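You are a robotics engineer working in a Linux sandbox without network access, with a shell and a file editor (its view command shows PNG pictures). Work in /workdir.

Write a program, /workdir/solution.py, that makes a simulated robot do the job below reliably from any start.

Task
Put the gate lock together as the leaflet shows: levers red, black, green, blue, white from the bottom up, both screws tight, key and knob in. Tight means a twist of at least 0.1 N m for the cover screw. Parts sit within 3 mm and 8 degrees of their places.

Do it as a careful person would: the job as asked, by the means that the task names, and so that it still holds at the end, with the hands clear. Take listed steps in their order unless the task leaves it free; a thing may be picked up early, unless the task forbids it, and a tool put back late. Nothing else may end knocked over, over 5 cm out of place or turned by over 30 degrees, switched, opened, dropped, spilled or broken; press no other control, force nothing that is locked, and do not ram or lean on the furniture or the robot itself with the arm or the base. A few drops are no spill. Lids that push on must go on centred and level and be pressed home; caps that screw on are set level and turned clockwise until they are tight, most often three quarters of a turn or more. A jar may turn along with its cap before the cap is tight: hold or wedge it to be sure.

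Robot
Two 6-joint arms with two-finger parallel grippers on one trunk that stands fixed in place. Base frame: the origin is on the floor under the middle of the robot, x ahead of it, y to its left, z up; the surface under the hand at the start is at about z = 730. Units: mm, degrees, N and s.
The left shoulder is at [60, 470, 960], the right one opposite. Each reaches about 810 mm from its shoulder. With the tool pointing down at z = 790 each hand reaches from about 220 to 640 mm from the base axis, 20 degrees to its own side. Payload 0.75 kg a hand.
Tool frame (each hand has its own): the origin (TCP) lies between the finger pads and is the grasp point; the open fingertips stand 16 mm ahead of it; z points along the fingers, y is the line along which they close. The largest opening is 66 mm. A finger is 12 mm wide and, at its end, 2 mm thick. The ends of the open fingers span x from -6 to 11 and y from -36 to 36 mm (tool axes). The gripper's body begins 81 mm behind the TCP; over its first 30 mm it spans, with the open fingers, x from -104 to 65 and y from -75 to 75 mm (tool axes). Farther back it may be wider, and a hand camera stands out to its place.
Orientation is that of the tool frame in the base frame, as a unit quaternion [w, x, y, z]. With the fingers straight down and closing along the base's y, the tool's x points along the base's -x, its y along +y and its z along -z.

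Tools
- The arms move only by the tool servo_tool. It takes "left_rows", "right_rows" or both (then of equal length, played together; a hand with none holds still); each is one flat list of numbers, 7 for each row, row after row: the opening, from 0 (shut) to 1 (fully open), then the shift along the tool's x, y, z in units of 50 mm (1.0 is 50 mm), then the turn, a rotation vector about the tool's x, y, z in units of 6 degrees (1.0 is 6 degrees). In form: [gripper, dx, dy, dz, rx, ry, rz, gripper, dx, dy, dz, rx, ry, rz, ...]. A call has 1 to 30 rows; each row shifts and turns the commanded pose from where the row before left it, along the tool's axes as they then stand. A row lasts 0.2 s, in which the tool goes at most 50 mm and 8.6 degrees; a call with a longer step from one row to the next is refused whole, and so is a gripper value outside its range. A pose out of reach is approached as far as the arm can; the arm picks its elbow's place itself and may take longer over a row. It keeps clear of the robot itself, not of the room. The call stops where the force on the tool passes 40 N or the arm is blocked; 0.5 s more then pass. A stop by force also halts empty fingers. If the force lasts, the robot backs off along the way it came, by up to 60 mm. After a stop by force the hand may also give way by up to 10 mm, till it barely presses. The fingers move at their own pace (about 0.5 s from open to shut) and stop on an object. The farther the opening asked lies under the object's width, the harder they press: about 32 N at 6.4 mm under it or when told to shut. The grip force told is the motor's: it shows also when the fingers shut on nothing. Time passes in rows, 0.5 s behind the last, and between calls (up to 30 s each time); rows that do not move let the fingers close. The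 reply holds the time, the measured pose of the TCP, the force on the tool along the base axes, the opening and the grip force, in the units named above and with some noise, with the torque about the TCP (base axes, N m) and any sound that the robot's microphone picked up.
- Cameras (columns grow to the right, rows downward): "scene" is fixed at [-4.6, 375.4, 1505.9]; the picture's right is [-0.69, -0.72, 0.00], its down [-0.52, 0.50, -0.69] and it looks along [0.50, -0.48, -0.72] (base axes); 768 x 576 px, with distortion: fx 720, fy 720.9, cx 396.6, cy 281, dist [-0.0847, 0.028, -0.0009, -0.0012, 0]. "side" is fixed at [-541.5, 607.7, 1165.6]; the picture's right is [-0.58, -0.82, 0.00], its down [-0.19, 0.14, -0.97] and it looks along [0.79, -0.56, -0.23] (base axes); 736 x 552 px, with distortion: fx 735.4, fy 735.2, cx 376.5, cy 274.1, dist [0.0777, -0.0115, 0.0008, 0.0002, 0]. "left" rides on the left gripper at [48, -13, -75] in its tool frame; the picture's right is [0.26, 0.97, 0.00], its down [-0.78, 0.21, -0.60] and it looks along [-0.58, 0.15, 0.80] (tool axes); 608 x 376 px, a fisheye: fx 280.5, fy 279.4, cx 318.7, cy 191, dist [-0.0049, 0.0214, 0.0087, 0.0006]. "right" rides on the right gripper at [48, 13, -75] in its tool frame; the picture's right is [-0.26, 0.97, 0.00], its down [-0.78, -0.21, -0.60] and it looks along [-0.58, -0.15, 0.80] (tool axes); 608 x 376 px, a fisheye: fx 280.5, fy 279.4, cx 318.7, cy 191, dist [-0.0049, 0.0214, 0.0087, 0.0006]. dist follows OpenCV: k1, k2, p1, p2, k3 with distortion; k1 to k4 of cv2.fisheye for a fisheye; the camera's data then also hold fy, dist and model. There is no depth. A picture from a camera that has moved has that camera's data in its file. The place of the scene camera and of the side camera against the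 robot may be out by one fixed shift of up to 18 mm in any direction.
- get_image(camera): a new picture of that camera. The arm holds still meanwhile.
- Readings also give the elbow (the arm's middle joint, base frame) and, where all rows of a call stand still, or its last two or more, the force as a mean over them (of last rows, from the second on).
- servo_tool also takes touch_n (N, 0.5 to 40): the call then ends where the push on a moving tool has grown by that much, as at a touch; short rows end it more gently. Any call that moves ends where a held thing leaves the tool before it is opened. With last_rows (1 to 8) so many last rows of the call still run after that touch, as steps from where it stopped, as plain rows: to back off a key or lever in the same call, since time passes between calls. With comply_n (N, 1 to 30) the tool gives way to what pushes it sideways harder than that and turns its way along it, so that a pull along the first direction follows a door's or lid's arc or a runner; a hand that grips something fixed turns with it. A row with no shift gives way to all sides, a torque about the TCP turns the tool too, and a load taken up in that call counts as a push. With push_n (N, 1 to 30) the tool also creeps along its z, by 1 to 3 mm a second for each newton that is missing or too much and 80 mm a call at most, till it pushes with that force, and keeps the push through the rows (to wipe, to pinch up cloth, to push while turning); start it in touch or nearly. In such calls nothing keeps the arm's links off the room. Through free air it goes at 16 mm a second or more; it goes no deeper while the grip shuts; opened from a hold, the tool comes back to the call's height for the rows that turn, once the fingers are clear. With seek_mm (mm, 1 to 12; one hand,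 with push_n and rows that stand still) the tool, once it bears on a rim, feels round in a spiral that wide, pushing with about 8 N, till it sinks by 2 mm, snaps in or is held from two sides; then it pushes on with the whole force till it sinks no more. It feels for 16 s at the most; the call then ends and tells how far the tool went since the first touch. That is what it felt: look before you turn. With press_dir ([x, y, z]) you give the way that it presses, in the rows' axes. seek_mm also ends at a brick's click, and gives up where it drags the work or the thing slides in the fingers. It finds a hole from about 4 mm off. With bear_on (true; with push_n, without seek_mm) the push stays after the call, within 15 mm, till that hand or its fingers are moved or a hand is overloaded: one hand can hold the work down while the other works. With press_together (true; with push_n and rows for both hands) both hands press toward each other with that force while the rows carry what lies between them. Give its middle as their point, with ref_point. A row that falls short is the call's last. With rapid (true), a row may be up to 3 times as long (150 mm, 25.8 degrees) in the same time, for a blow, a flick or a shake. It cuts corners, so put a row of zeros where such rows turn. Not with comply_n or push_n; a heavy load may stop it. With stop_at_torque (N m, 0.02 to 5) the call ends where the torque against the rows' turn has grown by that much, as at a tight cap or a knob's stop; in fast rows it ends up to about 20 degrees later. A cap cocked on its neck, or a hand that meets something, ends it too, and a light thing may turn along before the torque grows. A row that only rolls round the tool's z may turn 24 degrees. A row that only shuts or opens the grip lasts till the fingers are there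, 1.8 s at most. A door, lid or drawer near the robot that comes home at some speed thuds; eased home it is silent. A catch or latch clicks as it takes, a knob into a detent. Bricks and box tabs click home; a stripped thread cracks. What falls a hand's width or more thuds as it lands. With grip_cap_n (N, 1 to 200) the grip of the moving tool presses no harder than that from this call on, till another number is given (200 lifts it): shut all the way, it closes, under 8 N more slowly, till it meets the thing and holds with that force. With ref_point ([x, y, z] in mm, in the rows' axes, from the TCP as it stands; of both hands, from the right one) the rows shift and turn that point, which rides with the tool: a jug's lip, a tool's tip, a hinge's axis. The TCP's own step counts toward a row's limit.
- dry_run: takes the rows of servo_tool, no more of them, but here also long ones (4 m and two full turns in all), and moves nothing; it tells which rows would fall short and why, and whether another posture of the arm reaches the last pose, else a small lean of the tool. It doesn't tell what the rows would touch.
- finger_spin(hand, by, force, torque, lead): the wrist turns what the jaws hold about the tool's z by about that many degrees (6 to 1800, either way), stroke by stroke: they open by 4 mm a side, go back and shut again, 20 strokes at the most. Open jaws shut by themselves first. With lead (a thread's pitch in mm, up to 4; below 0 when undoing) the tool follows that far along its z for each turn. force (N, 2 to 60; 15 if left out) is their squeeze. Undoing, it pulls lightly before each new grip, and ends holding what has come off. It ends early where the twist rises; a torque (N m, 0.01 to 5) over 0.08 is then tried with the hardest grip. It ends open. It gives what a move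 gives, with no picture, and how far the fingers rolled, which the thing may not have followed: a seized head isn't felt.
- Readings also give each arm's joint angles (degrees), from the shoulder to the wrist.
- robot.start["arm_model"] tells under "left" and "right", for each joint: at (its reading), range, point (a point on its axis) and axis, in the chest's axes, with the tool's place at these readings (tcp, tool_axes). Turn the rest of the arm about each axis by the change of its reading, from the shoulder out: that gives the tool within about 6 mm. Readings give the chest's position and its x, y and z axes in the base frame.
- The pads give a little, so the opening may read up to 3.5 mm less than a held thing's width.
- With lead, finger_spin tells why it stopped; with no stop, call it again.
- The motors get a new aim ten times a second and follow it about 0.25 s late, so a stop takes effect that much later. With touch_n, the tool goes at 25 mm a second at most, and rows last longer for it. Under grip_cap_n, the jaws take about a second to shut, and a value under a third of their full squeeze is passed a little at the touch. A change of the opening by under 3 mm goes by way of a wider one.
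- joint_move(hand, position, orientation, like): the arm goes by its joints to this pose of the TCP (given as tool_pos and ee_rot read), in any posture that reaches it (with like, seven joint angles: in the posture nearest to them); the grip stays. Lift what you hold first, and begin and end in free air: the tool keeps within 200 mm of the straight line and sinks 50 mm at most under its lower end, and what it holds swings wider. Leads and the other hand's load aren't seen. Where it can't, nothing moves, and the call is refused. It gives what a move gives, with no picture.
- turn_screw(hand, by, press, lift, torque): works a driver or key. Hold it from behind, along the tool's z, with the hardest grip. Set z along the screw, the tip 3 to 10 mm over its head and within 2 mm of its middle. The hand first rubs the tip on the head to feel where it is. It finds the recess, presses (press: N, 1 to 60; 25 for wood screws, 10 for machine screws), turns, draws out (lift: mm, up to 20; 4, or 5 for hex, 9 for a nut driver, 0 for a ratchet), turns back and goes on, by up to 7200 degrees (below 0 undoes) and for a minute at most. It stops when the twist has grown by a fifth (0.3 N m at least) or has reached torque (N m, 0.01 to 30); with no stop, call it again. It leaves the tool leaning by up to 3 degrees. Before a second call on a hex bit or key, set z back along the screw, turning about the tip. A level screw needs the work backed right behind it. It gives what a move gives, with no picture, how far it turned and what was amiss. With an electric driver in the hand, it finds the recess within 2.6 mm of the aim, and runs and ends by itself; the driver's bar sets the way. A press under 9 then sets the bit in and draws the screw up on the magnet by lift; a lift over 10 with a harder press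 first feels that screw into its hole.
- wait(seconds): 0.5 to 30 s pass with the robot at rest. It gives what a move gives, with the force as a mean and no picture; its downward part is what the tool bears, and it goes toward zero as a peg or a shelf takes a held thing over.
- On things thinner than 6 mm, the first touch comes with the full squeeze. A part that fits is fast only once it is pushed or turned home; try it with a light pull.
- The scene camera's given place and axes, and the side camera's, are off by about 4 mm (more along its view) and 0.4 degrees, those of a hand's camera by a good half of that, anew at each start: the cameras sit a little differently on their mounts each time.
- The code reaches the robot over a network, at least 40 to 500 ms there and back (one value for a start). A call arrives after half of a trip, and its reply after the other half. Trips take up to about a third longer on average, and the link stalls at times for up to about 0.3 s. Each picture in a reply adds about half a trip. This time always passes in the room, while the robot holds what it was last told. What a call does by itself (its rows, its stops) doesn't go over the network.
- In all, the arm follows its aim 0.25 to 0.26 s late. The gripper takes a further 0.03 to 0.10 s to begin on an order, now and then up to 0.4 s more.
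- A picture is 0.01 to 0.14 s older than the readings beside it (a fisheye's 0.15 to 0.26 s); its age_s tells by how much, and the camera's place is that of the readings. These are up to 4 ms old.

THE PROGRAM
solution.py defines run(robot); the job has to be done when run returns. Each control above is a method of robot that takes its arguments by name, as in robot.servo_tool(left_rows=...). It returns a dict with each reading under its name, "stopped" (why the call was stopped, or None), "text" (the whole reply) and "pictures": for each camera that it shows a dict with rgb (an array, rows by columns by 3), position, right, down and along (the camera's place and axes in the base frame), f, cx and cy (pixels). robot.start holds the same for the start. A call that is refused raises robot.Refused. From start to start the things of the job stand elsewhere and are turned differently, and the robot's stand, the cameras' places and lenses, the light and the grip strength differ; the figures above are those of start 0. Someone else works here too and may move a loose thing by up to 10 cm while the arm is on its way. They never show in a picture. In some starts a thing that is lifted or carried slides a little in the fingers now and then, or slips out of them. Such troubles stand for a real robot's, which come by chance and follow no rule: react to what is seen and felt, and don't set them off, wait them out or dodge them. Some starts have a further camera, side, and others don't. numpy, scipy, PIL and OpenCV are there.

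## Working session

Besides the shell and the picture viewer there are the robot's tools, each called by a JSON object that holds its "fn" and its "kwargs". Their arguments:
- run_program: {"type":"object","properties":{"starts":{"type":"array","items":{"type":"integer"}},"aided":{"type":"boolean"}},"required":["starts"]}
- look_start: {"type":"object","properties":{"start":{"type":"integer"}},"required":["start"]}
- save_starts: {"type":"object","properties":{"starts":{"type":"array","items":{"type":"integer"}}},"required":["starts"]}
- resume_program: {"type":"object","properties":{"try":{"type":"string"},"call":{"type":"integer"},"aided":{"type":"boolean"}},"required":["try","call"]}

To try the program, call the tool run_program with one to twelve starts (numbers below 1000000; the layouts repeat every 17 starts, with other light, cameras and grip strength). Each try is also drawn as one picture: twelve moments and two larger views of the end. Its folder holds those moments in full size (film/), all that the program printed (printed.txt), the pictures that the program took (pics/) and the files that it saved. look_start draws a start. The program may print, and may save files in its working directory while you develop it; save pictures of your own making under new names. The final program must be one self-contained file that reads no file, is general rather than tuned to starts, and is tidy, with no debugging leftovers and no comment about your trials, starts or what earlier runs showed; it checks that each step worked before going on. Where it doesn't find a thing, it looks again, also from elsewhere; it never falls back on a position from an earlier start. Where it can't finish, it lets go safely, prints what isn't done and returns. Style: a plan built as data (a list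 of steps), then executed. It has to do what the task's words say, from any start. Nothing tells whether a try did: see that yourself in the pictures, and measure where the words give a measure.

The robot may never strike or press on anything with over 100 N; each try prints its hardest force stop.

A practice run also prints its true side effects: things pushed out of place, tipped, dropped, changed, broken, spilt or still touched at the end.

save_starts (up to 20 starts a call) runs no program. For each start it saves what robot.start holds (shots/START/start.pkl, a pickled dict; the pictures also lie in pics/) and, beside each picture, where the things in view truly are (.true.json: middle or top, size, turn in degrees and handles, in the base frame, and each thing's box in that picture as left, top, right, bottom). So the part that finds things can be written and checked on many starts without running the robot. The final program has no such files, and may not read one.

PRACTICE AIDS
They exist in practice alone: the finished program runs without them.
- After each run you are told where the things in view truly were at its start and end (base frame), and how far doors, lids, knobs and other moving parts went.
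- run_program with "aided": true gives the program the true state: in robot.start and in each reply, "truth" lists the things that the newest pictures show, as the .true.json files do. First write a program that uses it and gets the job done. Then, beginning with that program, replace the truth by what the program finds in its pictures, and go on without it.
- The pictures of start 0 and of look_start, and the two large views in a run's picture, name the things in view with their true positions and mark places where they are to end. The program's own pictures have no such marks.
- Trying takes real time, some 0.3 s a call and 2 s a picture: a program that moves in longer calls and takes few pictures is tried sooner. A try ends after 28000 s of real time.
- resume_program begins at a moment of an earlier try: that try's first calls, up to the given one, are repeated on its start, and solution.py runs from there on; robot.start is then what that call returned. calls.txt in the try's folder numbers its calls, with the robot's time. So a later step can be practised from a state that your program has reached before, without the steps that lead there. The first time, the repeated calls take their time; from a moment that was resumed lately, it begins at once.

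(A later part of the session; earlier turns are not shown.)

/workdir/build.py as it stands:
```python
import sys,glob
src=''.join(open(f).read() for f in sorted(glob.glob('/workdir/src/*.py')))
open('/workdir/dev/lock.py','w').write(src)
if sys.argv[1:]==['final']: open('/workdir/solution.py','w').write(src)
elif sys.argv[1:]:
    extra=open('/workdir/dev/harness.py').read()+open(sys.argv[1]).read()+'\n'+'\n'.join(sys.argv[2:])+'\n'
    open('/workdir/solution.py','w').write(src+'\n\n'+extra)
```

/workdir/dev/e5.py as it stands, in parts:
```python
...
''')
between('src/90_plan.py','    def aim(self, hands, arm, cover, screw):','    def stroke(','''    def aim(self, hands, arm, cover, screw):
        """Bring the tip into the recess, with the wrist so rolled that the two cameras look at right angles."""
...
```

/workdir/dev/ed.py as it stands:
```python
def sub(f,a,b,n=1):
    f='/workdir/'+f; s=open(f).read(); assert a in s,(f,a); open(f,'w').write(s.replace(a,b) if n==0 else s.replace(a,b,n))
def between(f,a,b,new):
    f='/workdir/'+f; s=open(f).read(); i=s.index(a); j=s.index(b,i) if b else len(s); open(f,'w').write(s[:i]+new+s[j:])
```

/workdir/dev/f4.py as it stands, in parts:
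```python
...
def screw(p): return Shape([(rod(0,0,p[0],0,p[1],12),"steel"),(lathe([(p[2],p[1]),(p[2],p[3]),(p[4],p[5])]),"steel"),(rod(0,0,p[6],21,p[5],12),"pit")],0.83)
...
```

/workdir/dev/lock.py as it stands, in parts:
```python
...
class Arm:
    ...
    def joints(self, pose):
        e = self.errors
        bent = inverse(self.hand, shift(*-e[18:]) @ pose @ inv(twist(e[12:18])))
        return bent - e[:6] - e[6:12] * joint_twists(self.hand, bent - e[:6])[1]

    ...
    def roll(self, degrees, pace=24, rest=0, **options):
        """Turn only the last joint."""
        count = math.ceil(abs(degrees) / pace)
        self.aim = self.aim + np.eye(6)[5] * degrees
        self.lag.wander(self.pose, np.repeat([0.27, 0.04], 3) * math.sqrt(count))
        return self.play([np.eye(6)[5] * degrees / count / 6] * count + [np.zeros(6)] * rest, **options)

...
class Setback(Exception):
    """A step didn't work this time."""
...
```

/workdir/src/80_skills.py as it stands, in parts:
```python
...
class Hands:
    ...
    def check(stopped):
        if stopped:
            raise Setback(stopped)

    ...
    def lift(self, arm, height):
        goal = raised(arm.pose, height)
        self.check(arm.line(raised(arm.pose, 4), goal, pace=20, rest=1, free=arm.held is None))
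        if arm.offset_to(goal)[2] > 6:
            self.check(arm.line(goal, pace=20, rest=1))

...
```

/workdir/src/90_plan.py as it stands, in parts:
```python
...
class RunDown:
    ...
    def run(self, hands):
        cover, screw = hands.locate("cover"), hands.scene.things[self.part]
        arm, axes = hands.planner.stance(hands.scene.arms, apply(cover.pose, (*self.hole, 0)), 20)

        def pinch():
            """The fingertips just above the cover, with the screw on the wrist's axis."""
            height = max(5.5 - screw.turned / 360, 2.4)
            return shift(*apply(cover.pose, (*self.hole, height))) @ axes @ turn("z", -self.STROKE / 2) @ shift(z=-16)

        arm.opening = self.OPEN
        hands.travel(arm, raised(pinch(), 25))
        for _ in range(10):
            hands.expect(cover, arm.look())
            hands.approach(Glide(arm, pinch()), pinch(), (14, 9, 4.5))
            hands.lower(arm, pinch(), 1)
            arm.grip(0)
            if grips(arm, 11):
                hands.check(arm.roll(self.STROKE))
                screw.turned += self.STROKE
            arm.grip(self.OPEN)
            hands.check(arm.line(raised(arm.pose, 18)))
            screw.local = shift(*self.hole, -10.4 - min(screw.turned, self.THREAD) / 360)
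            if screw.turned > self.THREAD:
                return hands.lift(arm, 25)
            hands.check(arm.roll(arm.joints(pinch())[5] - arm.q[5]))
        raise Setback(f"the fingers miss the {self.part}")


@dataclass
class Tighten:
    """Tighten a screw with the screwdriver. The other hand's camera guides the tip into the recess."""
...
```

```bash
cd /workdir/dev; cat > e1.py <<'EOF'
from ed import *
sub('src/90_plan.py','''                hands.check(arm.roll(self.STROKE))
                screw.turned += self.STROKE
''','''                before = arm.q[5]
                arm.roll(self.STROKE)
                screw.turned += arm.q[5] - before
''')
sub('src/90_plan.py','''                return hands.lift(arm, 25)
            hands.check(arm.roll(arm.joints(pinch())[5] - arm.q[5]))
        raise Setback(f"the fingers miss the {self.part}")
''','''                break
            hands.check(arm.roll(arm.joints(pinch())[5] - arm.q[5]))
        hands.lift(arm, 25)
        if screw.turned < 0.6 * self.THREAD:
            raise Setback(f"the fingers miss the {self.part}")
''')
EOF
python3 e1.py; cd ..; python3 build.py dev/x0.py "LIMIT=42" "ATTEMPTS=3" "FAILS=2"; cd dev; OMP_NUM_THREADS=1 python3 dry.py 3 q
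```

```text
3 Dr: cov:r0/1 fir:r49/8 sec:r0/1 Ru:r0@501 Ru:r0@344 Ti:view250l35>r0@501>q-49 Ti:view250l35>r0@344>q-159 Pu: key:r7/1 kno:r14/1 Wi: {'calls': 275, 'rows': 1167, 'looks': 63} 7
```

{"fn": "run_program", "kwargs": {"starts": [85,86,87,88,89,90,91,92,93], "aided": true}}

```text
start 85: the program ran to its end; ended at 1138 s after 887 calls; force stops 0; side effects: lk knob is still touched; picture: runs/061_start85/film.png
truly, at the start (base frame, mm): lock case middle [466.0, -104.0, 748.0], turned -89.0 degrees; dead bolt middle [419.0, -334.0, 742.0], turned -77.0 degrees; brass ward ring middle [555.0, -1.0, 734.0], turned 26.0 degrees; red-marked lock lever middle [595.0, 205.0, 746.0], turned -88.0 degrees; black-marked lock lever middle [442.0, 199.0, 746.0], turned -88.0 degrees; green-marked lock lever middle [648.0, 207.0, 746.0], turned -88.0 degrees; blue-marked lock lever middle [493.0, 201.0, 746.0], turned -88.0 degrees; white-marked lock lever middle [542.0, 203.0, 746.0], turned -88.0 degrees; bevelled latch middle [328.0, -416.0, 742.0], turned -91.0 degrees; brass follower middle [375.0, 138.0, 743.0], turned -24.0 degrees; lock cover plate middle [550.0, -357.0, 751.0], turned -88.0 degrees; gate key middle [608.0, -89.0, 779.0], turned -79.0 degrees; brass door knob middle [343.0, -248.0, 767.0], turned 119.0 degrees; cover screw middle [360.0, 29.0, 742.0], turned 164.0 degrees; cover screw middle [381.0, -28.0, 742.0], turned -37.0 degrees; lever rest middle [543.0, 204.0, 737.0], turned -88.0 degrees
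truly, at the end (base frame, mm): lock case middle [467.0, -105.0, 748.0], turned -90.0 degrees; dead bolt middle [465.0, -135.0, 746.0], turned -90.0 degrees; brass ward ring middle [430.0, -107.0, 738.0], turned 87.0 degrees; red-marked lock lever middle [461.0, -92.0, 740.0], turned -89.0 degrees; black-marked lock lever middle [464.0, -93.0, 744.0], turned -89.0 degrees; green-marked lock lever middle [463.0, -93.0, 748.0], turned -89.0 degrees; blue-marked lock lever middle [463.0, -92.0, 752.0], turned -89.0 degrees; white-marked lock lever middle [461.0, -92.0, 756.0], turned -89.0 degrees; bevelled latch middle [505.0, -133.0, 746.0], turned -90.0 degrees; brass follower middle [499.0, -83.0, 747.0], turned -91.0 degrees; lock cover plate middle [466.0, -104.0, 767.0], turned -90.0 degrees; gate key middle [431.0, -107.0, 786.0], turned -90.0 degrees; brass door knob middle [500.0, -86.0, 779.0], turned 89.0 degrees; cover screw middle [424.0, -171.0, 755.0], turned 141.0 degrees; cover screw middle [509.0, -36.0, 755.0], turned -51.0 degrees; key block middle [617.0, -139.0, 745.0], turned -79.0 degrees
tighten the second screw: the tip doesn't come over the second screw
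tighten the second screw: the tip doesn't come over the second screw
tighten the second screw: the tip doesn't come over the second screw
FAILED 17 from call 675
take the hands clear: the screwdriver isn't where it was
TIMEOUT 887
cpu 142 MB 290

start 86: the program ran to its end; ended at 497 s after 246 calls; force stops 0; side effects: none; picture: runs/061_start86/film.png
truly, at the start (base frame, mm): lock case middle [408.0, -64.0, 748.0], turned -86.0 degrees; dead bolt middle [362.0, -250.0, 742.0], turned 89.0 degrees; brass ward ring middle [570.0, 152.0, 734.0], turned 164.0 degrees; red-marked lock lever middle [447.0, 190.0, 746.0], turned -90.0 degrees; black-marked lock lever middle [293.0, 190.0, 746.0], turned -90.0 degrees; green-marked lock lever middle [500.0, 190.0, 746.0], turned -90.0 degrees; blue-marked lock lever middle [345.0, 190.0, 746.0], turned -90.0 degrees; white-marked lock lever middle [394.0, 190.0, 746.0], turned -90.0 degrees; bevelled latch middle [275.0, -320.0, 742.0], turned 64.0 degrees; brass follower middle [427.0, 281.0, 743.0], turned 91.0 degrees; lock cover plate middle [516.0, -306.0, 751.0], turned -88.0 degrees; gate key middle [527.0, -33.0, 779.0], turned -92.0 degrees; brass door knob middle [556.0, -80.0, 767.0], turned 178.0 degrees; cover screw middle [269.0, 35.0, 742.0], turned -116.0 degrees; cover screw middle [254.0, 125.0, 742.0], turned -74.0 degrees; cross screwdriver middle [250.0, -108.0, 745.0], turned -95.0 degrees
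truly, at the end (base frame, mm): lock case middle [386.0, -27.0, 748.0], turned -77.0 degrees; dead bolt middle [400.0, -61.0, 760.0], turned -87.0 degrees; brass ward ring middle [351.0, -37.0, 738.0], turned 102.0 degrees; red-marked lock lever middle [376.0, -16.0, 757.0], turned -81.0 degrees; black-marked lock lever middle [294.0, 189.0, 746.0], turned -90.0 degrees; green-marked lock lever middle [500.0, 189.0, 746.0], turned -90.0 degrees; blue-marked lock lever middle [345.0, 189.0, 746.0], turned -90.0 degrees; white-marked lock lever middle [395.0, 189.0, 746.0], turned -90.0 degrees; bevelled latch middle [275.0, -320.0, 742.0], turned 64.0 degrees; brass follower middle [427.0, 281.0, 743.0], turned 91.0 degrees; lock cover plate middle [516.0, -306.0, 751.0], turned -88.0 degrees; gate key middle [527.0, -33.0, 779.0], turned -92.0 degrees; brass door knob middle [556.0, -80.0, 767.0], turned 178.0 degrees; cover screw middle [269.0, 35.0, 742.0], turned -116.0 degrees; cover screw middle [254.0, 125.0, 742.0], turned -74.0 degrees; lever rest middle [395.0, 190.0, 737.0], turned -90.0 degrees
put the bolt in: the bolt doesn't show between the fingers
put the bolt in: the bolt isn't where it was
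put the bolt in: the hands can't get at the bolt
FAILED 1 from call 20
put the red lever in: the red lever won't go in
put the red lever in: the red lever doesn't show between the fingers
put the red lever in: stopped in row 6 (left hand): the held thing left the tool; the commanded pose is now the measured one
FAILED 3 from call 100
end 245 493.2
cpu 85 MB 309

start 87: the program ran to its end; ended at 952 s after 716 calls; force stops 0; side effects: lk driver is still touched; picture: runs/061_start87/film.png
truly, at the start (base frame, mm): lock case middle [451.0, -247.0, 748.0], turned -85.0 degrees; dead bolt middle [414.0, -477.0, 742.0], turned -87.0 degrees; brass ward ring middle [482.0, -25.0, 734.0], turned 95.0 degrees; red-marked lock lever middle [499.0, 45.0, 746.0], turned -92.0 degrees; black-marked lock lever middle [345.0, 51.0, 746.0], turned -92.0 degrees; green-marked lock lever middle [552.0, 42.0, 746.0], turned -92.0 degrees; blue-marked lock lever middle [396.0, 49.0, 746.0], turned -92.0 degrees; white-marked lock lever middle [446.0, 47.0, 746.0], turned -92.0 degrees; bevelled latch middle [331.0, -428.0, 742.0], turned -70.0 degrees; brass follower middle [580.0, 161.0, 743.0], turned 154.0 degrees; lock cover plate middle [541.0, -464.0, 751.0], turned 89.0 degrees; gate key middle [575.0, -180.0, 779.0], turned -90.0 degrees; brass door knob middle [469.0, -94.0, 767.0], turned 91.0 degrees; cover screw middle [300.0, 173.0, 742.0], turned -153.0 degrees; cover screw middle [652.0, -316.0, 742.0], turned -20.0 degrees; lever rest middle [447.0, 47.0, 737.0], turned -92.0 degrees
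truly, at the end (base frame, mm): lock case middle [455.0, -249.0, 748.0], turned -85.0 degrees; dead bolt middle [456.0, -279.0, 746.0], turned -85.0 degrees; brass ward ring middle [419.0, -254.0, 738.0], turned 39.0 degrees; red-marked lock lever middle [449.0, -237.0, 740.0], turned -84.0 degrees; black-marked lock lever middle [452.0, -237.0, 744.0], turned -84.0 degrees; green-marked lock lever middle [450.0, -237.0, 748.0], turned -84.0 degrees; blue-marked lock lever middle [451.0, -237.0, 752.0], turned -84.0 degrees; white-marked lock lever middle [448.0, -237.0, 756.0], turned -84.0 degrees; bevelled latch middle [497.0, -273.0, 746.0], turned -85.0 degrees; brass follower middle [485.0, -225.0, 747.0], turned -82.0 degrees; lock cover plate middle [455.0, -249.0, 767.0], turned -86.0 degrees; gate key middle [575.0, -180.0, 779.0], turned -90.0 degrees; brass door knob middle [469.0, -94.0, 767.0], turned 91.0 degrees; cover screw middle [492.0, -177.0, 755.0], turned 101.0 degrees; cover screw middle [418.0, -318.0, 755.0], turned -17.0 degrees; cross screwdriver middle [420.0, -317.0, 866.0], turned -123.0 degrees
put the follower in: the follower won't go in
TIMEOUT 716
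cpu 122 MB 286

start 88: the program ran to its end; ended at 1014 s after 784 calls; force stops 0; side effects: none; picture: runs/061_start88/film.png
truly, at the start (base frame, mm): lock case middle [397.0, -217.0, 748.0], turned -100.0 degrees; dead bolt middle [296.0, -389.0, 742.0], turned 11.0 degrees; brass ward ring middle [238.0, -42.0, 734.0], turned 29.0 degrees; red-marked lock lever middle [445.0, 51.0, 746.0], turned -90.0 degrees; black-marked lock lever middle [291.0, 53.0, 746.0], turned -90.0 degrees; green-marked lock lever middle [498.0, 51.0, 746.0], turned -90.0 degrees; blue-marked lock lever middle [342.0, 52.0, 746.0], turned -90.0 degrees; white-marked lock lever middle [392.0, 52.0, 746.0], turned -90.0 degrees; bevelled latch middle [354.0, -597.0, 742.0], turned -59.0 degrees; brass follower middle [332.0, -46.0, 743.0], turned -52.0 degrees; lock cover plate middle [496.0, -502.0, 750.0], turned 85.0 degrees; gate key middle [532.0, -175.0, 779.0], turned -79.0 degrees; brass door knob middle [407.0, -41.0, 767.0], turned -120.0 degrees; cover screw middle [413.0, 160.0, 742.0], turned 104.0 degrees; cover screw middle [573.0, -349.0, 742.0], turned 10.0 degrees; cross screwdriver middle [264.0, -209.0, 745.0], turned -104.0 degrees
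truly, at the end (base frame, mm): lock case middle [401.0, -216.0, 748.0], turned -99.0 degrees; dead bolt middle [395.0, -245.0, 746.0], turned -99.0 degrees; red-marked lock lever middle [399.0, -203.0, 740.0], turned -98.0 degrees; black-marked lock lever middle [401.0, -203.0, 744.0], turned -99.0 degrees; green-marked lock lever middle [400.0, -203.0, 748.0], turned -97.0 degrees; blue-marked lock lever middle [401.0, -203.0, 752.0], turned -97.0 degrees; white-marked lock lever middle [398.0, -203.0, 756.0], turned -98.0 degrees; bevelled latch middle [435.0, -250.0, 746.0], turned -100.0 degrees; brass follower middle [437.0, -200.0, 747.0], turned -97.0 degrees; lock cover plate middle [401.0, -216.0, 767.0], turned -100.0 degrees; gate key middle [366.0, -212.0, 786.0], turned -100.0 degrees; brass door knob middle [437.0, -203.0, 778.0], turned -97.0 degrees; cover screw middle [454.0, -155.0, 755.0], turned 111.0 degrees; cover screw middle [348.0, -274.0, 755.0], turned 0.0 degrees; cover rest middle [515.0, -442.0, 737.0], turned -110.0 degrees; cross screwdriver middle [263.0, -196.0, 745.0], turned -105.0 degrees
put the follower in: the follower won't go in
end 783 1010.7
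cpu 130 MB 281

start 89: the program ran to its end; ended at 1192 s after 680 calls; force stops 0; side effects: lk driver is still touched; picture: runs/061_start89/film.png
truly, at the start (base frame, mm): lock case middle [442.0, -16.0, 748.0], turned -85.0 degrees; dead bolt middle [363.0, -167.0, 742.0], turned 177.0 degrees; brass ward ring middle [556.0, 271.0, 734.0], turned -39.0 degrees; red-marked lock lever middle [445.0, 219.0, 746.0], turned -91.0 degrees; black-marked lock lever middle [292.0, 221.0, 746.0], turned -91.0 degrees; green-marked lock lever middle [498.0, 218.0, 746.0], turned -91.0 degrees; blue-marked lock lever middle [343.0, 220.0, 746.0], turned -91.0 degrees; white-marked lock lever middle [393.0, 219.0, 746.0], turned -91.0 degrees; bevelled latch middle [366.0, -352.0, 742.0], turned 124.0 degrees; brass follower middle [493.0, 140.0, 743.0], turned 26.0 degrees; lock cover plate middle [515.0, -363.0, 747.0], turned -90.0 degrees; gate key middle [593.0, 30.0, 779.0], turned -84.0 degrees; brass door knob middle [615.0, -136.0, 767.0], turned -107.0 degrees; cover screw middle [362.0, 123.0, 742.0], turned -18.0 degrees; cover screw middle [543.0, 324.0, 742.0], turned -88.0 degrees; lever rest middle [393.0, 220.0, 737.0], turned -91.0 degrees
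truly, at the end (base frame, mm): lock case middle [416.0, -94.0, 748.0], turned -83.0 degrees; dead bolt middle [417.0, -124.0, 746.0], turned -83.0 degrees; brass ward ring middle [381.0, -100.0, 738.0], turned -107.0 degrees; red-marked lock lever middle [410.0, -82.0, 740.0], turned -82.0 degrees; black-marked lock lever middle [412.0, -81.0, 744.0], turned -82.0 degrees; green-marked lock lever middle [410.0, -82.0, 748.0], turned -82.0 degrees; blue-marked lock lever middle [412.0, -81.0, 752.0], turned -82.0 degrees; white-marked lock lever middle [409.0, -83.0, 756.0], turned -82.0 degrees; bevelled latch middle [459.0, -116.0, 746.0], turned -84.0 degrees; brass follower middle [446.0, -69.0, 747.0], turned -84.0 degrees; lock cover plate middle [417.0, -93.0, 767.0], turned -83.0 degrees; gate key middle [593.0, 30.0, 779.0], turned -84.0 degrees; brass door knob middle [615.0, -136.0, 767.0], turned -107.0 degrees; cover screw middle [451.0, -21.0, 755.0], turned 10.0 degrees; cover screw middle [381.0, -164.0, 755.0], turned -108.0 degrees; cross screwdriver middle [389.0, -162.0, 866.0], turned -78.0 degrees
put the ring in: the ring isn't where it was
put the first screw in: the first screw isn't where it was
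TIMEOUT 680
cpu 118 MB 290

start 90: the program ran to its end; ended at 1195 s after 809 calls; force stops 0; side effects: lk driver is still touched; picture: runs/061_start90/film.png
truly, at the start (base frame, mm): lock case middle [397.0, -132.0, 748.0], turned -86.0 degrees; dead bolt middle [377.0, -349.0, 742.0], turned -81.0 degrees; brass ward ring middle [330.0, 95.0, 734.0], turned -159.0 degrees; red-marked lock lever middle [453.0, 220.0, 746.0], turned -94.0 degrees; black-marked lock lever middle [300.0, 231.0, 746.0], turned -94.0 degrees; green-marked lock lever middle [506.0, 216.0, 746.0], turned -94.0 degrees; blue-marked lock lever middle [351.0, 227.0, 746.0], turned -94.0 degrees; white-marked lock lever middle [401.0, 224.0, 746.0], turned -94.0 degrees; bevelled latch middle [290.0, -295.0, 742.0], turned 93.0 degrees; brass follower middle [306.0, 52.0, 743.0], turned 164.0 degrees; lock cover plate middle [499.0, -398.0, 751.0], turned 77.0 degrees; gate key middle [526.0, -65.0, 779.0], turned -93.0 degrees; brass door knob middle [563.0, -194.0, 767.0], turned 98.0 degrees; cover screw middle [343.0, 15.0, 742.0], turned -11.0 degrees; cover screw middle [475.0, 150.0, 742.0], turned -96.0 degrees; cross screwdriver middle [271.0, -95.0, 745.0], turned -96.0 degrees
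truly, at the end (base frame, mm): lock case middle [395.0, -129.0, 748.0], turned -87.0 degrees; dead bolt middle [394.0, -160.0, 746.0], turned -87.0 degrees; brass ward ring middle [359.0, -133.0, 738.0], turned 147.0 degrees; red-marked lock lever middle [389.0, -118.0, 740.0], turned -86.0 degrees; black-marked lock lever middle [392.0, -117.0, 744.0], turned -86.0 degrees; green-marked lock lever middle [390.0, -117.0, 748.0], turned -86.0 degrees; blue-marked lock lever middle [390.0, -117.0, 752.0], turned -86.0 degrees; white-marked lock lever middle [388.0, -117.0, 756.0], turned -87.0 degrees; bevelled latch middle [435.0, -155.0, 746.0], turned -87.0 degrees; brass follower middle [426.0, -107.0, 747.0], turned -85.0 degrees; lock cover plate middle [394.0, -129.0, 767.0], turned -87.0 degrees; gate key middle [526.0, -65.0, 779.0], turned -93.0 degrees; brass door knob middle [563.0, -194.0, 767.0], turned 98.0 degrees; cover screw middle [434.0, -59.0, 755.0], turned -52.0 degrees; cover screw middle [355.0, -198.0, 755.0], turned 152.0 degrees; cross screwdriver middle [274.0, -83.0, 741.0], turned -96.0 degrees
put the bolt in: stopped in row 1 (right hand): the held thing left the tool; the commanded pose is now the measured one
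put the bolt in: stopped in row 7 (right hand): the held thing left the tool; the commanded pose is now the measured one
put the cover in: stopped in row 1 (right hand): the held thing left the tool; the commanded pose is now the measured one
put the cover in: the hands can't get at the cover
tighten the first screw: the tip doesn't come over the first screw
TIMEOUT 809
cpu 161 MB 358

start 91: the program ran to its end; ended at 1244 s after 891 calls; force stops 0; side effects: lk driver is still touched; picture: runs/061_start91/film.png
truly, at the start (base frame, mm): lock case middle [429.0, -81.0, 748.0], turned -100.0 degrees; dead bolt middle [433.0, -320.0, 742.0], turned -83.0 degrees; brass ward ring middle [675.0, 113.0, 734.0], turned 58.0 degrees; red-marked lock lever middle [448.0, 199.0, 746.0], turned -84.0 degrees; black-marked lock lever middle [295.0, 181.0, 746.0], turned -84.0 degrees; green-marked lock lever middle [500.0, 204.0, 746.0], turned -84.0 degrees; blue-marked lock lever middle [346.0, 187.0, 746.0], turned -84.0 degrees; white-marked lock lever middle [396.0, 193.0, 746.0], turned -84.0 degrees; bevelled latch middle [328.0, -350.0, 742.0], turned -99.0 degrees; brass follower middle [368.0, -236.0, 743.0], turned 102.0 degrees; lock cover plate middle [563.0, -294.0, 750.0], turned 2.0 degrees; gate key middle [595.0, -46.0, 779.0], turned -95.0 degrees; brass door knob middle [412.0, 88.0, 767.0], turned 17.0 degrees; cover screw middle [428.0, 273.0, 742.0], turned -77.0 degrees; cover screw middle [370.0, 294.0, 742.0], turned -76.0 degrees; cross screwdriver middle [289.0, -106.0, 745.0], turned -91.0 degrees
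truly, at the end (base frame, mm): lock case middle [417.0, -116.0, 748.0], turned -96.0 degrees; dead bolt middle [412.0, -145.0, 746.0], turned -96.0 degrees; brass ward ring middle [343.0, -33.0, 734.0], turned -3.0 degrees; red-marked lock lever middle [415.0, -103.0, 740.0], turned -95.0 degrees; black-marked lock lever middle [416.0, -103.0, 744.0], turned -95.0 degrees; green-marked lock lever middle [415.0, -103.0, 748.0], turned -95.0 degrees; blue-marked lock lever middle [416.0, -104.0, 752.0], turned -95.0 degrees; white-marked lock lever middle [414.0, -103.0, 756.0], turned -95.0 degrees; bevelled latch middle [454.0, -148.0, 746.0], turned -97.0 degrees; brass follower middle [452.0, -98.0, 747.0], turned -96.0 degrees; lock cover plate middle [417.0, -115.0, 767.0], turned -96.0 degrees; gate key middle [595.0, -46.0, 779.0], turned -95.0 degrees; brass door knob middle [412.0, 88.0, 767.0], turned 17.0 degrees; cover screw middle [368.0, -177.0, 755.0], turned -72.0 degrees; cover screw middle [468.0, -53.0, 755.0], turned -36.0 degrees; cross screwdriver middle [294.0, -96.0, 746.0], turned -87.0 degrees
put the bolt in: the bolt isn't where it was
put the ring in: the ring won't go in
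put the ring in: the ring won't go in
put the ring in: the ring won't go in
FAILED 2 from call 56
TIMEOUT 891
cpu 139 MB 290

start 92: the program ran to its end; ended at 644 s after 478 calls; force stops 0; side effects: none; picture: runs/061_start92/film.png
truly, at the start (base frame, mm): lock case middle [444.0, -97.0, 748.0], turned -81.0 degrees; dead bolt middle [465.0, -305.0, 742.0], turned -92.0 degrees; brass ward ring middle [443.0, 285.0, 734.0], turned -120.0 degrees; red-marked lock lever middle [570.0, 205.0, 746.0], turned -82.0 degrees; black-marked lock lever middle [418.0, 183.0, 746.0], turned -82.0 degrees; green-marked lock lever middle [622.0, 213.0, 746.0], turned -82.0 degrees; blue-marked lock lever middle [469.0, 190.0, 746.0], turned -82.0 degrees; white-marked lock lever middle [518.0, 197.0, 746.0], turned -82.0 degrees; bevelled latch middle [327.0, -279.0, 742.0], turned 81.0 degrees; brass follower middle [323.0, 86.0, 743.0], turned 124.0 degrees; lock cover plate middle [568.0, -395.0, 751.0], turned 91.0 degrees; gate key middle [598.0, -34.0, 779.0], turned -84.0 degrees; brass door knob middle [435.0, 55.0, 767.0], turned -3.0 degrees; cover screw middle [532.0, -220.0, 742.0], turned 122.0 degrees; cover screw middle [450.0, 117.0, 742.0], turned -71.0 degrees; cross screwdriver middle [287.0, -65.0, 745.0], turned -89.0 degrees
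truly, at the end (base frame, mm): lock case middle [397.0, -104.0, 748.0], turned -82.0 degrees; dead bolt middle [399.0, -133.0, 746.0], turned -81.0 degrees; brass ward ring middle [362.0, -111.0, 738.0], turned -128.0 degrees; red-marked lock lever middle [391.0, -92.0, 740.0], turned -81.0 degrees; black-marked lock lever middle [393.0, -92.0, 744.0], turned -81.0 degrees; green-marked lock lever middle [392.0, -92.0, 748.0], turned -81.0 degrees; blue-marked lock lever middle [392.0, -92.0, 752.0], turned -81.0 degrees; white-marked lock lever middle [390.0, -92.0, 756.0], turned -81.0 degrees; bevelled latch middle [440.0, -126.0, 746.0], turned -82.0 degrees; brass follower middle [426.0, -78.0, 747.0], turned -82.0 degrees; lock cover plate middle [345.0, -329.0, 737.0], turned -90.0 degrees; gate key middle [598.0, -34.0, 779.0], turned -84.0 degrees; brass door knob middle [435.0, 55.0, 767.0], turned -3.0 degrees; cover screw middle [532.0, -220.0, 742.0], turned 122.0 degrees; cover screw middle [450.0, 117.0, 742.0], turned -71.0 degrees; cover rest middle [586.0, -355.0, 737.0], turned -102.0 degrees
put the cover in: stopped in row 27 (right hand): the held thing left the tool; the commanded pose is now the measured one
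put the cover in: the cover won't go in
put the cover in: the cover won't go in
FAILED 11 from call 312
end 468 629.5
cpu 103 MB 291

start 93: the program ran to its end; ended at 1087 s after 773 calls; force stops 0; side effects: lk driver is still touched; picture: runs/061_start93/film.png
truly, at the start (base frame, mm): lock case middle [488.0, -158.0, 748.0], turned -87.0 degrees; dead bolt middle [381.0, -304.0, 742.0], turned -88.0 degrees; brass ward ring middle [580.0, 218.0, 734.0], turned -85.0 degrees; red-marked lock lever middle [526.0, 134.0, 746.0], turned -93.0 degrees; black-marked lock lever middle [373.0, 142.0, 746.0], turned -93.0 degrees; green-marked lock lever middle [579.0, 132.0, 746.0], turned -93.0 degrees; blue-marked lock lever middle [424.0, 140.0, 746.0], turned -93.0 degrees; white-marked lock lever middle [474.0, 137.0, 746.0], turned -93.0 degrees; bevelled latch middle [380.0, -513.0, 742.0], turned -127.0 degrees; brass follower middle [431.0, 242.0, 743.0], turned 155.0 degrees; lock cover plate middle [610.0, -403.0, 751.0], turned -88.0 degrees; gate key middle [605.0, -81.0, 779.0], turned -92.0 degrees; brass door knob middle [679.0, -223.0, 767.0], turned 97.0 degrees; cover screw middle [553.0, 64.0, 742.0], turned 141.0 degrees; cover screw middle [541.0, 0.0, 742.0], turned -170.0 degrees; lever rest middle [475.0, 138.0, 737.0], turned -93.0 degrees
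truly, at the end (base frame, mm): lock case middle [459.0, -177.0, 748.0], turned -89.0 degrees; dead bolt middle [458.0, -207.0, 746.0], turned -89.0 degrees; brass ward ring middle [423.0, -180.0, 738.0], turned -159.0 degrees; red-marked lock lever middle [454.0, -165.0, 740.0], turned -88.0 degrees; black-marked lock lever middle [456.0, -165.0, 744.0], turned -88.0 degrees; green-marked lock lever middle [454.0, -165.0, 748.0], turned -88.0 degrees; blue-marked lock lever middle [456.0, -165.0, 752.0], turned -88.0 degrees; white-marked lock lever middle [453.0, -165.0, 756.0], turned -88.0 degrees; bevelled latch middle [499.0, -204.0, 746.0], turned -89.0 degrees; brass follower middle [490.0, -155.0, 747.0], turned -88.0 degrees; lock cover plate middle [459.0, -177.0, 767.0], turned -89.0 degrees; gate key middle [605.0, -81.0, 779.0], turned -92.0 degrees; brass door knob middle [679.0, -223.0, 767.0], turned 97.0 degrees; cover screw middle [417.0, -244.0, 755.0], turned 100.0 degrees; cover screw middle [500.0, -109.0, 755.0], turned -170.0 degrees; cross screwdriver middle [374.0, 55.0, 897.0], turned 99.0 degrees
put the green lever in: the green lever isn't where it was
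TIMEOUT 773
cpu 163 MB 290
```

```bash
cd /workdir; for d in runs/061_*; do echo "== $d"; grep "^STEP" $d/dbg.txt | awk '{printf "%s:%s/%s/%s ", $2, $(NF-4), int($(NF-2)), $NF}'; echo; done
```

```text
== runs/061_start85
0:0/0/0 1:20/30/292 2:50/88/350 3:78/117/405 4:104/148/458 5:128/172/503 6:172/225/584 7:197/255/626 8:222/280/665 9:264/326/773 10:323/403/934 11:334/417/958 12:360/451/1025 13:383/476/1091 14:411/506/1156 15:485/610/1520 16:560/717/1786 17:675/895/2122 18:836/1081/2407 19:836/1081/2407 20:861/1108/2470 
== runs/061_start86
0:0/0/0 1:20/41/298 2:71/198/481 3:100/241/548 
== runs/061_start87
0:0/0/0 1:20/29/289 2:66/106/391 3:91/133/444 4:140/192/534 5:164/217/575 6:205/271/640 7:227/295/676 8:250/320/715 9:286/364/839 10:416/532/1389 11:416/532/1389 12:444/573/1516 13:471/608/1599 14:493/630/1628 15:565/730/1956 16:637/834/2261 17:696/924/2450 
== runs/061_start88
0:0/0/0 1:20/29/274 2:89/139/421 3:118/175/488 4:145/204/536 5:171/231/582 6:214/286/650 7:236/309/682 8:258/333/719 9:287/364/787 10:407/509/1238 11:407/509/1238 12:433/542/1301 13:455/569/1362 14:477/595/1415 15:550/696/1669 16:622/802/1920 17:686/890/2089 18:714/928/2200 19:727/949/2223 20:750/972/2262 
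== runs/061_start89
0:0/0/1 1:20/39/266 2:53/116/361 3:90/175/453 4:117/211/511 5:146/257/573 6:174/294/621 7:203/338/693 8:229/374/748 9:280/451/973 10:302/490/1044 11:314/517/1094 12:340/556/1148 13:374/616/1249 14:398/653/1318 15:474/795/1726 16:547/928/2090 17:629/1097/2376 
== runs/061_start90
0:0/0/0 1:20/31/289 2:108/168/481 3:132/196/526 4:161/232/583 5:186/261/626 6:215/294/674 7:239/321/714 8:265/349/763 9:313/411/919 10:352/471/1063 11:352/471/1063 12:458/677/1338 13:490/719/1463 14:518/759/1536 15:591/875/1778 16:665/987/2121 17:755/1127/2368 18:801/1176/2507 
== runs/061_start91
0:0/0/0 1:20/31/291 2:56/108/375 3:277/402/819 4:306/432/873 5:357/493/946 6:383/525/993 7:414/563/1074 8:437/590/1112 9:465/624/1167 10:504/680/1313 11:515/696/1346 12:541/732/1433 13:567/765/1504 14:590/794/1558 15:668/911/1825 16:742/1019/2135 17:821/1136/2331 18:884/1227/2504 
== runs/061_start92
0:0/0/0 1:20/30/287 2:49/90/356 3:77/125/424 4:110/166/490 5:140/203/551 6:167/231/591 7:196/263/645 8:223/294/702 9:258/341/806 10:301/404/900 11:312/421/948 
== runs/061_start93
0:0/0/0 1:20/30/284 2:47/86/346 3:110/179/506 4:161/239/589 5:186/265/625 6:247/348/738 7:294/406/828 8:338/460/895 9:380/514/1082 10:421/572/1157 11:432/587/1189 12:457/619/1241 13:499/672/1459 14:545/749/1606 15:620/853/1948 16:694/960/2300 17:762/1067/2490 
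```

```bash
cd /workdir; cat dev/lg.sh; for d in runs/061_*; do echo "== $d"; grep "TRUE" $d/dbg.txt | awk '$2>0 && $2<12 && $2!=10 || $2>18' | sed 's/  TRUE //; s/ lever//' | tr -s ' ' | tr '\n' ';'; echo; done; dev/lg.sh 061_start86 1 2 | cut -c1-170 | head -90
```

```text
#!/bin/bash
# lg.sh RUN from_step to_step [pattern]
awk -v a=$2 -v b=$3 '/^STEP/{s=$2} s>=a&&s<=b' runs/$1*/dbg.txt | grep -E "${4:-STEP|TRUE|SETBACK|MOVED lock case|!!|move|find|drag|stance|twists|turn|lower|seek|seated}" | sed -e 's/  */ /g; s/\[ /[/g; s/ \]/]/g' | cut -c1-170
== runs/061_start85
1 bolt [-0.1 -0.5 0. 0. ];2 ring [ 0.4 -0. 0. 177. ];3 red [-0.7 -0.6 0. -1. ];4 black [ 0.4 0.1 0. -1. ];5 green [0.3 0.1 0. 0. ];6 blue [-0.6 -0.1 0. -1. ];7 white [-0.7 0.1 0. -1. ];8 latch [ 1.5 -0.8 0. 0. ];9 follower [-0.2 -0.3 0. -1. ];11 cover [ 0. 0. 0.6 -1. ];19 key [ 0. 0. -0.4 0. ];
== runs/061_start86
1 bolt [ 8.4 7.3 0. -10. ];2 ring [ -0.5 0.8 0. 179. ];3 red [ 1. -0.1 16. -1. ];
== runs/061_start87
1 bolt [-0.1 0.4 0. 0. ];2 ring [ -0.2 -0.3 0. 124. ];3 red [-0. -0.5 0. 0. ];4 black [ 0.2 -0.7 0. 0. ];5 green [ 0.1 -0.2 0. 0. ];6 blue [ 0.2 -0. 0. 0. ];7 white [1. 0.1 0. 0. ];8 latch [ 1.3 -0.7 0. 0. ];9 follower [-0. 0.4 0. 2. ];11 cover [-0.9 1.1 0.6 0. ];
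== runs/061_start88
1 bolt [-0.2 -1.4 0. 0. ];2 ring [ -0.3 -0.2 0. 105. ];3 red [ 0.1 -0.5 0. 0. ];4 black [-0.2 0.2 0. -2. ];5 green [-0.2 0.7 0. 0. ];6 blue [-0.2 -0.1 0. 0. ];7 white [ 0.2 -0.8 0. 0. ];8 latch [ 1.5 -0.6 0. 1. ];9 follower [-0.4 -0.9 0. 0. ];11 cover [0. 0. 0.6 0. ];19 key [-0.5 0.8 -0.4 -1. ];20 knob [-0.5 1.5 -0.4 2. ];
== runs/061_start89
1 bolt [-1.2 -0. 0. 0. ];2 ring [ 0.3 0.6 0. -24. ];3 red [-0.1 0.2 0. -1. ];4 black [ 0.1 -0.5 0. 0. ];5 green [0. 0. 0. 0.];6 blue [ 0.2 -0. 0. 0. ];7 white [1. 0.1 0. 0. ];8 latch [-0.2 0.9 0. 0. ];9 follower [-0.5 1. 0. 0. ];11 cover [0. 0. 0.6 0. ];
== runs/061_start90
1 bolt [-1.2 -1. 0. 0. ];2 ring [ -0.5 -0.2 0. -127. ];3 red [-0.9 -0.6 0. 0. ];4 black [-0.7 0.1 0. 0. ];5 green [-0.9 -0.3 0. 0. ];6 blue [0.3 0.8 0. 0. ];7 white [-0.9 0.1 0. 0. ];8 latch [ 0.9 -0.8 0. 0. ];9 follower [-0.2 -0.4 0. 2. ];11 cover [-1. 0.1 0.6 -1. ];
== runs/061_start91
1 bolt [-0.4 -0.4 0. 0. ];2 ring [ -0.5 -1.1 36. 148. ];3 red [-0.2 0.1 0. 0. ];4 black [ 0.7 -0. 0. 0. ];5 green [-0.2 -0.6 0. 0. ];6 blue [ 0.7 1.1 0. -1. ];7 white [ 0.9 -0.1 0. 0. ];8 latch [ 1.4 0.6 0. -1. ];9 follower [0.2 0. 0. 0. ];11 cover [ 0. 0. 0.6 -1. ];
== runs/061_start92
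1 bolt [-0.2 -1.2 0. 0. ];2 ring [ 0.8 -0. 0. -47. ];3 red [-0.4 0.7 0. 0. ];4 black [-0.2 -0.6 0. 0. ];5 green [-0.4 -0.1 0. 0. ];6 blue [-0.4 -0.4 0. -1. ];7 white [0.4 0.2 0. 0. ];8 latch [ 0.4 -0.3 0. -1. ];9 follower [-0. 0.1 0. 0. ];11 cover [ 0.1 1. 18.6 0. ];
== runs/061_start93
1 bolt [0.9 0.4 0. 0. ];2 ring [ 1.1 -0.2 0. -71. ];3 red [ 0.3 0.6 0. -1. ];4 black [ 0.3 -0.2 0. -0. ];5 green [ 0.3 0.3 0. -0. ];6 blue [-0.6 0.6 0. -0. ];7 white [ 0.1 -0.2 0. -0. ];8 latch [-0.7 0.8 0. 0. ];9 follower [-0.6 0.2 0. 1. ];11 cover [ 0. 0. 0.6 -1. ];
STEP 1 put the bolt in call 20 t 41.0 wall 298
 move right lean 10 w 25 cost 3.0 True [362.31 -249.72 730.] [407.88 -94.25 734.]
 lower [-0.57 -0.42 -2.1] [-1. 0.2 0.7]
 move right lean 10 w 25 cost 1.0 True [361.29 -249. 773.8] [407.88 -94.25 734.]
 SETBACK 34 the bolt doesn't show between the fingers
 !! servo_tool 35 stopped in row 1 (right hand): the held thing left the tool; the commanded pose is now the measured one ["right joints allow a turn about the tool's z o
 find bolt False False
 find bolt True [629.96 -289.7 730. 0. 0. 97.97]
 move right lean 20 w 25 cost 9.2 True [629.96 -289.7 730.] [407.88 -94.25 734.]
 SETBACK 63 the bolt isn't where it was
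 find bolt True [635.96 -287.7 730. 0. 0. 97.97]
 move None
 SETBACK 70 the hands can't get at the bolt
 TRUE 1 bolt [8.4 7.3 0. -10.]
STEP 2 put the ring in call 71 t 198.4 wall 481
 move left lean 21 w 18 cost 3.4 True [569.18 153.3 730.] [372. -68.57 739.]
 lower [-1.01 -0.72 -0.16] [-2.7 1.7 1.]
 move left lean 22 w 18 cost 1.3 True [567.33 154.96 774.24] [372. -68.57 739.]
 lower [-0.51 -0.65 0.2] [-1.9 0.9 1.3]
 lower [-0.51 -0.65 0.2] [-1.9 0.9 1.3]
 seated ring True [-0.35 0.35 0.03 -0.01 -0.01 0.01]
 TRUE 2 ring [-0.5 0.8 0. 179.]
```

```bash
cd /workdir; dev/lg.sh 061_start86 1 1 "." | head -48; echo; dev/lg.sh 061_start90 1 1 "." | head -120
```

```text
STEP 1 put the bolt in call 20 t 41.0 wall 298
 move right lean 10 w 25 cost 3.0 True [362.31 -249.72 730.] [407.88 -94.25 734.]
 #0 c23 BOLT 0.67/746 [-0.43 1.2 -0.85 0.04 0.52 0.12]
 #1 c23 BOLT 0.67/745 [-0.43 1.21 -0.85 0.04 0.52 0.12]
 approach 20 [0.07 0.74 1.38] [-0.11 0.11 0.28]
 approach 5 [-0.56 -0.87 -0.08] [0.04 0.2 -0.26]
 lower [-0.57 -0.42 -2.1] [-1. 0.2 0.7]
 reach [-0.57 -0.42 -2.1]
 grip right 0 -> 25.6 30.9
 #2 c31 BOLT 0.61/563 [0.05 -0.12 -0.46 -0.74 -0.14 0.2]
 #3 c31 BOLT 0.61/575 [0.08 -0.07 -0.57 -1.31 -0.09 0.2]
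 move right lean 10 w 25 cost 1.0 True [361.29 -249. 773.8] [407.88 -94.25 734.]
 #4 c34 BOLT 0.13/29 [-0.69 0.11 0.14 0.02 -0.24 0.42]
 #5 c34 BOLT 0.26/59 [-0.99 0.65 -1.68 1.26 6.77 8.52]
 SETBACK 34 the bolt doesn't show between the fingers
 !! servo_tool 35 stopped in row 1 (right hand): the held thing left the tool; the commanded pose is now the measured one ["right joints allow a turn about the tool's z o
 find bolt False False
 #6 c61 BOLT 0.35/196 [4.91 0.14 -0.12 0.02 -0.03 -3.35]
 #7 c61 BOLT 0.38/205 [6.93 -0.4 0.18 0.01 -0.04 -3.15]
 #8 c61 BOLT 0.42/206 [5.94 -0.93 -0.01 0.01 -0.03 -3.33]
 #9 c61 BOLT 0.29/134 [3.38 -3.42 0.26 -0. -0.04 -1.95]
 #10 c61 BOLT 0.24/73 [1. -2.22 0.24 -0.01 -0. -0.2]
 #11 c61 BOLT 0.32/71 [0.08 -2.82 0.7 0. -0.03 -0.82]
 #12 c61 BOLT 0.22/28 [0.13 -0.06 0. -0. -0. -0.03]
 find bolt True [629.96 -289.7 730. 0. 0. 97.97]
 move right lean 20 w 25 cost 9.2 True [629.96 -289.7 730.] [407.88 -94.25 734.]
 #13 c63 BOLT 0.32/258 [2.07 -9.38 0.06 -0.13 -0.03 -3.27]
 #14 c63 BOLT 0.31/254 [2.1 -9.4 0.08 -0.13 -0.04 -3.27]
 SETBACK 63 the bolt isn't where it was
 #15 c70 BOLT 0.35/243 [5.03 -1.65 0.04 -0.04 -0.03 -1.3]
 #16 c70 BOLT 0.38/252 [9.84 -2.13 0.82 0.01 -0.03 -3.51]
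 #17 c70 BOLT 0.38/250 [1.77 -1.12 -0.03 0. -0.02 -2.36]
 find bolt True [635.96 -287.7 730. 0. 0. 97.97]
 move None
 SETBACK 70 the hands can't get at the bolt
 TRUE 1 bolt [8.4 7.3 0. -10.]

STEP 1 put the bolt in call 20 t 31.4 wall 289
 move right lean 20 w 25 cost 2.7 True [379.36 -348.17 730.] [398.59 -161.38 734.]
 #0 c22 BOLT 0.92/801 [-1.1 -0.27 -0.06 0.05 0.47 0.14]
 #1 c22 BOLT 0.92/801 [-1.1 -0.27 -0.06 0.05 0.47 0.14]
 approach 20 [1.84 -0.46 1.94] [0.03 0.02 0.21]
 approach 5 [0.61 -0.79 -0.49] [0.15 -0.1 -0.05]
 lower [-0.3 -0.5 0.15] [0.8 1.3 1.2]
 reach [-0.3 -0.5 0.15]
 grip right 0 -> 25.4 33.2
 #2 c29 BOLT 0.23/53 [-0.24 1.03 -0.15 0.04 0.29 2.51]
 #3 c29 BOLT 0.59/137 [-6.92 1.1 5.3 0.29 -18.7 2.76]
 move right lean 39 w 25 cost 0.8 True [377.6 -337.36 778.05] [398.59 -161.38 734.]
 !! servo_tool 30 stopped in row 1 (right hand): the held thing left the tool; the commanded pose is now the measured one ["right joints allow a turn about the tool's z o
 SETBACK 30 stopped in row 1 (right hand): the held thing left the tool; the commanded pose is now the measured one
 #4 c37 BOLT 0.88/453 [-2.17 0.57 -0. 0.02 0.01 -1.87]
 #5 c37 BOLT 0.89/456 [0.37 -0.61 0. 0.01 0. -0.06]
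 #6 c37 BOLT 0.92/468 [-0.32 0.34 -0.06 0. 0. -0.05]
 find bolt True [378.02 -348.14 730. 0. 0. -83.1]
 move right lean 20 w 25 cost 2.7 True [378.02 -348.14 730.] [398.59 -161.38 734.]
 #7 c39 BOLT 0.90/782 [-0.6 0.12 -0.27 0.01 0.41 -0.04]
 #8 c39 BOLT 0.90/782 [-0.61 0.12 -0.27 0.01 0.41 -0.04]
 approach 20 [0.63 0.59 0.43] [0.27 -0.02 0.16]
 approach 5 [-0.17 0.69 -0.06] [-0.03 -0.22 -0.02]
 lower [-0.47 -0.34 0.6] [0.4 -0.5 1.9]
 reach [-0.47 -0.34 0.6]
 grip right 0 -> 25.7 32.9
 #9 c46 BOLT 0.74/739 [1.02 -0.28 0.02 0.58 -0.3 0.07]
 #10 c46 BOLT 0.75/751 [1.06 -0.28 0.02 1.04 -0.34 0.15]
 move right lean 21 w 25 cost 0.7 True [376.58 -348.04 772.34] [398.59 -161.38 734.]
 !! servo_tool 47 stopped in row 7 (right hand): the held thing left the tool; the commanded pose is now the measured one ["right joints allow a turn about the tool's z o
 SETBACK 47 stopped in row 7 (right hand): the held thing left the tool; the commanded pose is now the measured one
 #11 c54 BOLT 0.81/377 [-3.12 -0.74 -0.18 -0.01 -0. 1.55]
 #12 c54 BOLT 0.83/348 [0.11 -0.06 -0.17 0. 0.01 -0.4]
 #13 c54 BOLT 0.91/148 [0.02 0.07 -0.01 0. -0.01 -0.04]
 find bolt True [393.21 -295.12 730. 0. 0. -87.34]
 move right lean 20 w 25 cost 2.5 True [393.21 -295.12 730.] [398.28 -161.44 734.]
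 #14 c56 BOLT 0.90/761 [-0.49 -0.27 -0.61 0.03 0.48 -0.05]
 #15 c56 BOLT 0.90/760 [-0.49 -0.27 -0.6 0.04 0.48 -0.05]
 approach 20 [-0.17 -0.11 0.74] [0.29 0.05 -0.25]
 approach 5 [0.28 -1.41 -0.95] [-0.21 0.02 0.27]
 lower [0.57 -0.6 -0.54] [1.8 -0.4 1.1]
 reach [0.57 -0.6 -0.54]
 grip right 0 -> 25.6 33.0
 #16 c63 BOLT 0.76/754 [1.23 -0.26 -0.2 0.45 -0.21 0.1]
 #17 c63 BOLT 0.76/755 [1.26 -0.26 -0.23 0.59 -0.2 0.12]
 move right lean 20 w 25 cost 0.7 True [392.05 -295.1 773.46] [398.28 -161.44 734.]
 #18 c65 BOLT 0.79/785 [1.23 -0.21 -0.16 -0.16 -0.12 0.]
 #19 c65 BOLT 0.80/790 [1.26 -0.2 -0.19 -0.2 -0.11 -0.]
 #20 c65 CASE 0.71/1213 [-1.69 -0.36 0.64 0.11 -0.08 -0.04]
 #21 c65 CASE 0.71/1213 [-1.69 -0.36 0.64 0.12 -0.09 -0.05]
 aim [1.15 -3.37 56.26 3.05 1.01 -0.02]
 approach 15 [0.56 -0.59 -0.34] [-0.24 0.11 0.07]
 #22 c67 BOLT 0.79/786 [1.27 -0.21 -0.21 -0.21 -0.32 -0.04]
 #23 c67 BOLT 0.79/787 [1.3 -0.2 -0.26 -0.3 -0.32 -0.04]
 #24 c67 CASE 0.74/1368 [0.04 0.16 0.69 0.09 -0.07 0.01]
 #25 c67 CASE 0.74/1365 [0.04 0.16 0.7 0.08 -0.07 0.01]
 aim [-0.77 0.33 45.31 2.32 0.96 -0.09]
 approach 5 [0.32 1.06 -0.4] [-0.04 -0.01 -0.06]
 approach 5 [-0.35 -0.3 0.23] [0.12 -0.08 0.15]
 lineup [0.09 -0.09 0.12] [-2.9 -2.6 -3.2] [48. 41. 82. -18. 72. -41.]
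 lower [-0.03 0.5 0.3] [1.2 0.3 -2.4]
 lower [-0.03 0.5 0.3] [1.2 0.3 -2.4]
 #26 c81 BOLT 0.83/790 [1.24 -0.23 -0.23 -0.17 -0.42 -0.01]
 #27 c81 BOLT 0.83/793 [1.27 -0.22 -0.26 -0.23 -0.42 -0.02]
 #28 c81 CASE 0.70/1287 [-0.06 0.06 0.15 -0.07 -0.11 -0.05]
 #29 c81 CASE 0.70/1286 [-0.06 0.06 0.15 -0.07 -0.11 -0.05]
 aim [-1.24 -0.13 -0.15 0.32 0.11 0.09]
 #30 c86 BOLT 0.83/789 [1.2 -0.24 -0.21 -0.09 -0.98 0.01]
 #31 c86 BOLT 0.83/790 [1.23 -0.23 -0.22 -0.11 -1. 0.]
 #32 c86 CASE 0.70/1265 [0.22 -0.12 0.42 -0.05 -0.09 -0.03]
 #33 c86 CASE 0.70/1267 [0.22 -0.12 0.42 -0.05 -0.09 -0.03]
 aim [-0.67 0.18 -0.65 0.08 0.46 0.18]
 #34 c91 BOLT 0.82/773 [1.18 -0.24 -0.17 -0.02 -1.26 0.01]
 #35 c91 BOLT 0.82/775 [1.21 -0.23 -0.19 -0.02 -1.27 0.01]
 #36 c91 CASE 0.70/1269 [-0.28 -0.36 0.18 -0.07 -0.07 -0.02]
 #37 c91 CASE 0.70/1270 [-0.28 -0.36 0.18 -0.08 -0.07 -0.02]
 aim [-1.04 -0.28 0. 0.09 0.34 0.09]
 #38 c96 BOLT 0.83/785 [1.17 -0.24 -0.19 0.02 -1.37 0.02]
 #39 c96 BOLT 0.83/785 [1.2 -0.24 -0.2 0.01 -1.39 0.02]
 #40 c96 CASE 0.71/1290 [0.1 0.13 0.37 -0.09 -0.07 -0.07]
 #41 c96 CASE 0.71/1290 [0.1 0.13 0.37 -0.09 -0.07 -0.07]
 aim [-1.01 -0.25 -0.23 -0.12 0.15 0.07]
 #42 c101 BOLT 0.82/786 [1.15 -0.24 -0.17 0.07 -1.71 -0.01]
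 #43 c101 BOLT 0.83/788 [1.17 -0.24 -0.17 0.07 -1.73 -0.01]
 #44 c101 CASE 0.70/1286 [0.09 0.03 0.06 -0.1 -0.08 -0.09]
 #45 c101 CASE 0.70/1283 [0.09 0.02 0.06 -0.09 -0.08 -0.08]
 aim [-1.07 -0.29 -0.6 0.06 0.38 0.12]
 adjusted [0.34 -0.2 -0.47]
 grip right 30 -> 29.5 0.0
 #46 c108 CASE 0.75/1686 [0.03 -0.12 0.21 -0.01 -0.05 -0.1]
 #47 c108 CASE 0.75/1683 [0.03 -0.12 0.21 -0.01 -0.05 -0.1]
 #48 c108 BOLT 0.81/698 [-1.41 -0.38 -0.27 -0.03 -0.09 0.03]
 #49 c108 BOLT 0.89/755 [-0.84 -0.31 -1.42 0.08 0.92 0.14]
 seated bolt True [-1.39 -0.39 -0.27 -0.03 -0.09 0.03]
 TRUE 1 bolt [-1.2 -1. 0. 0.]
```

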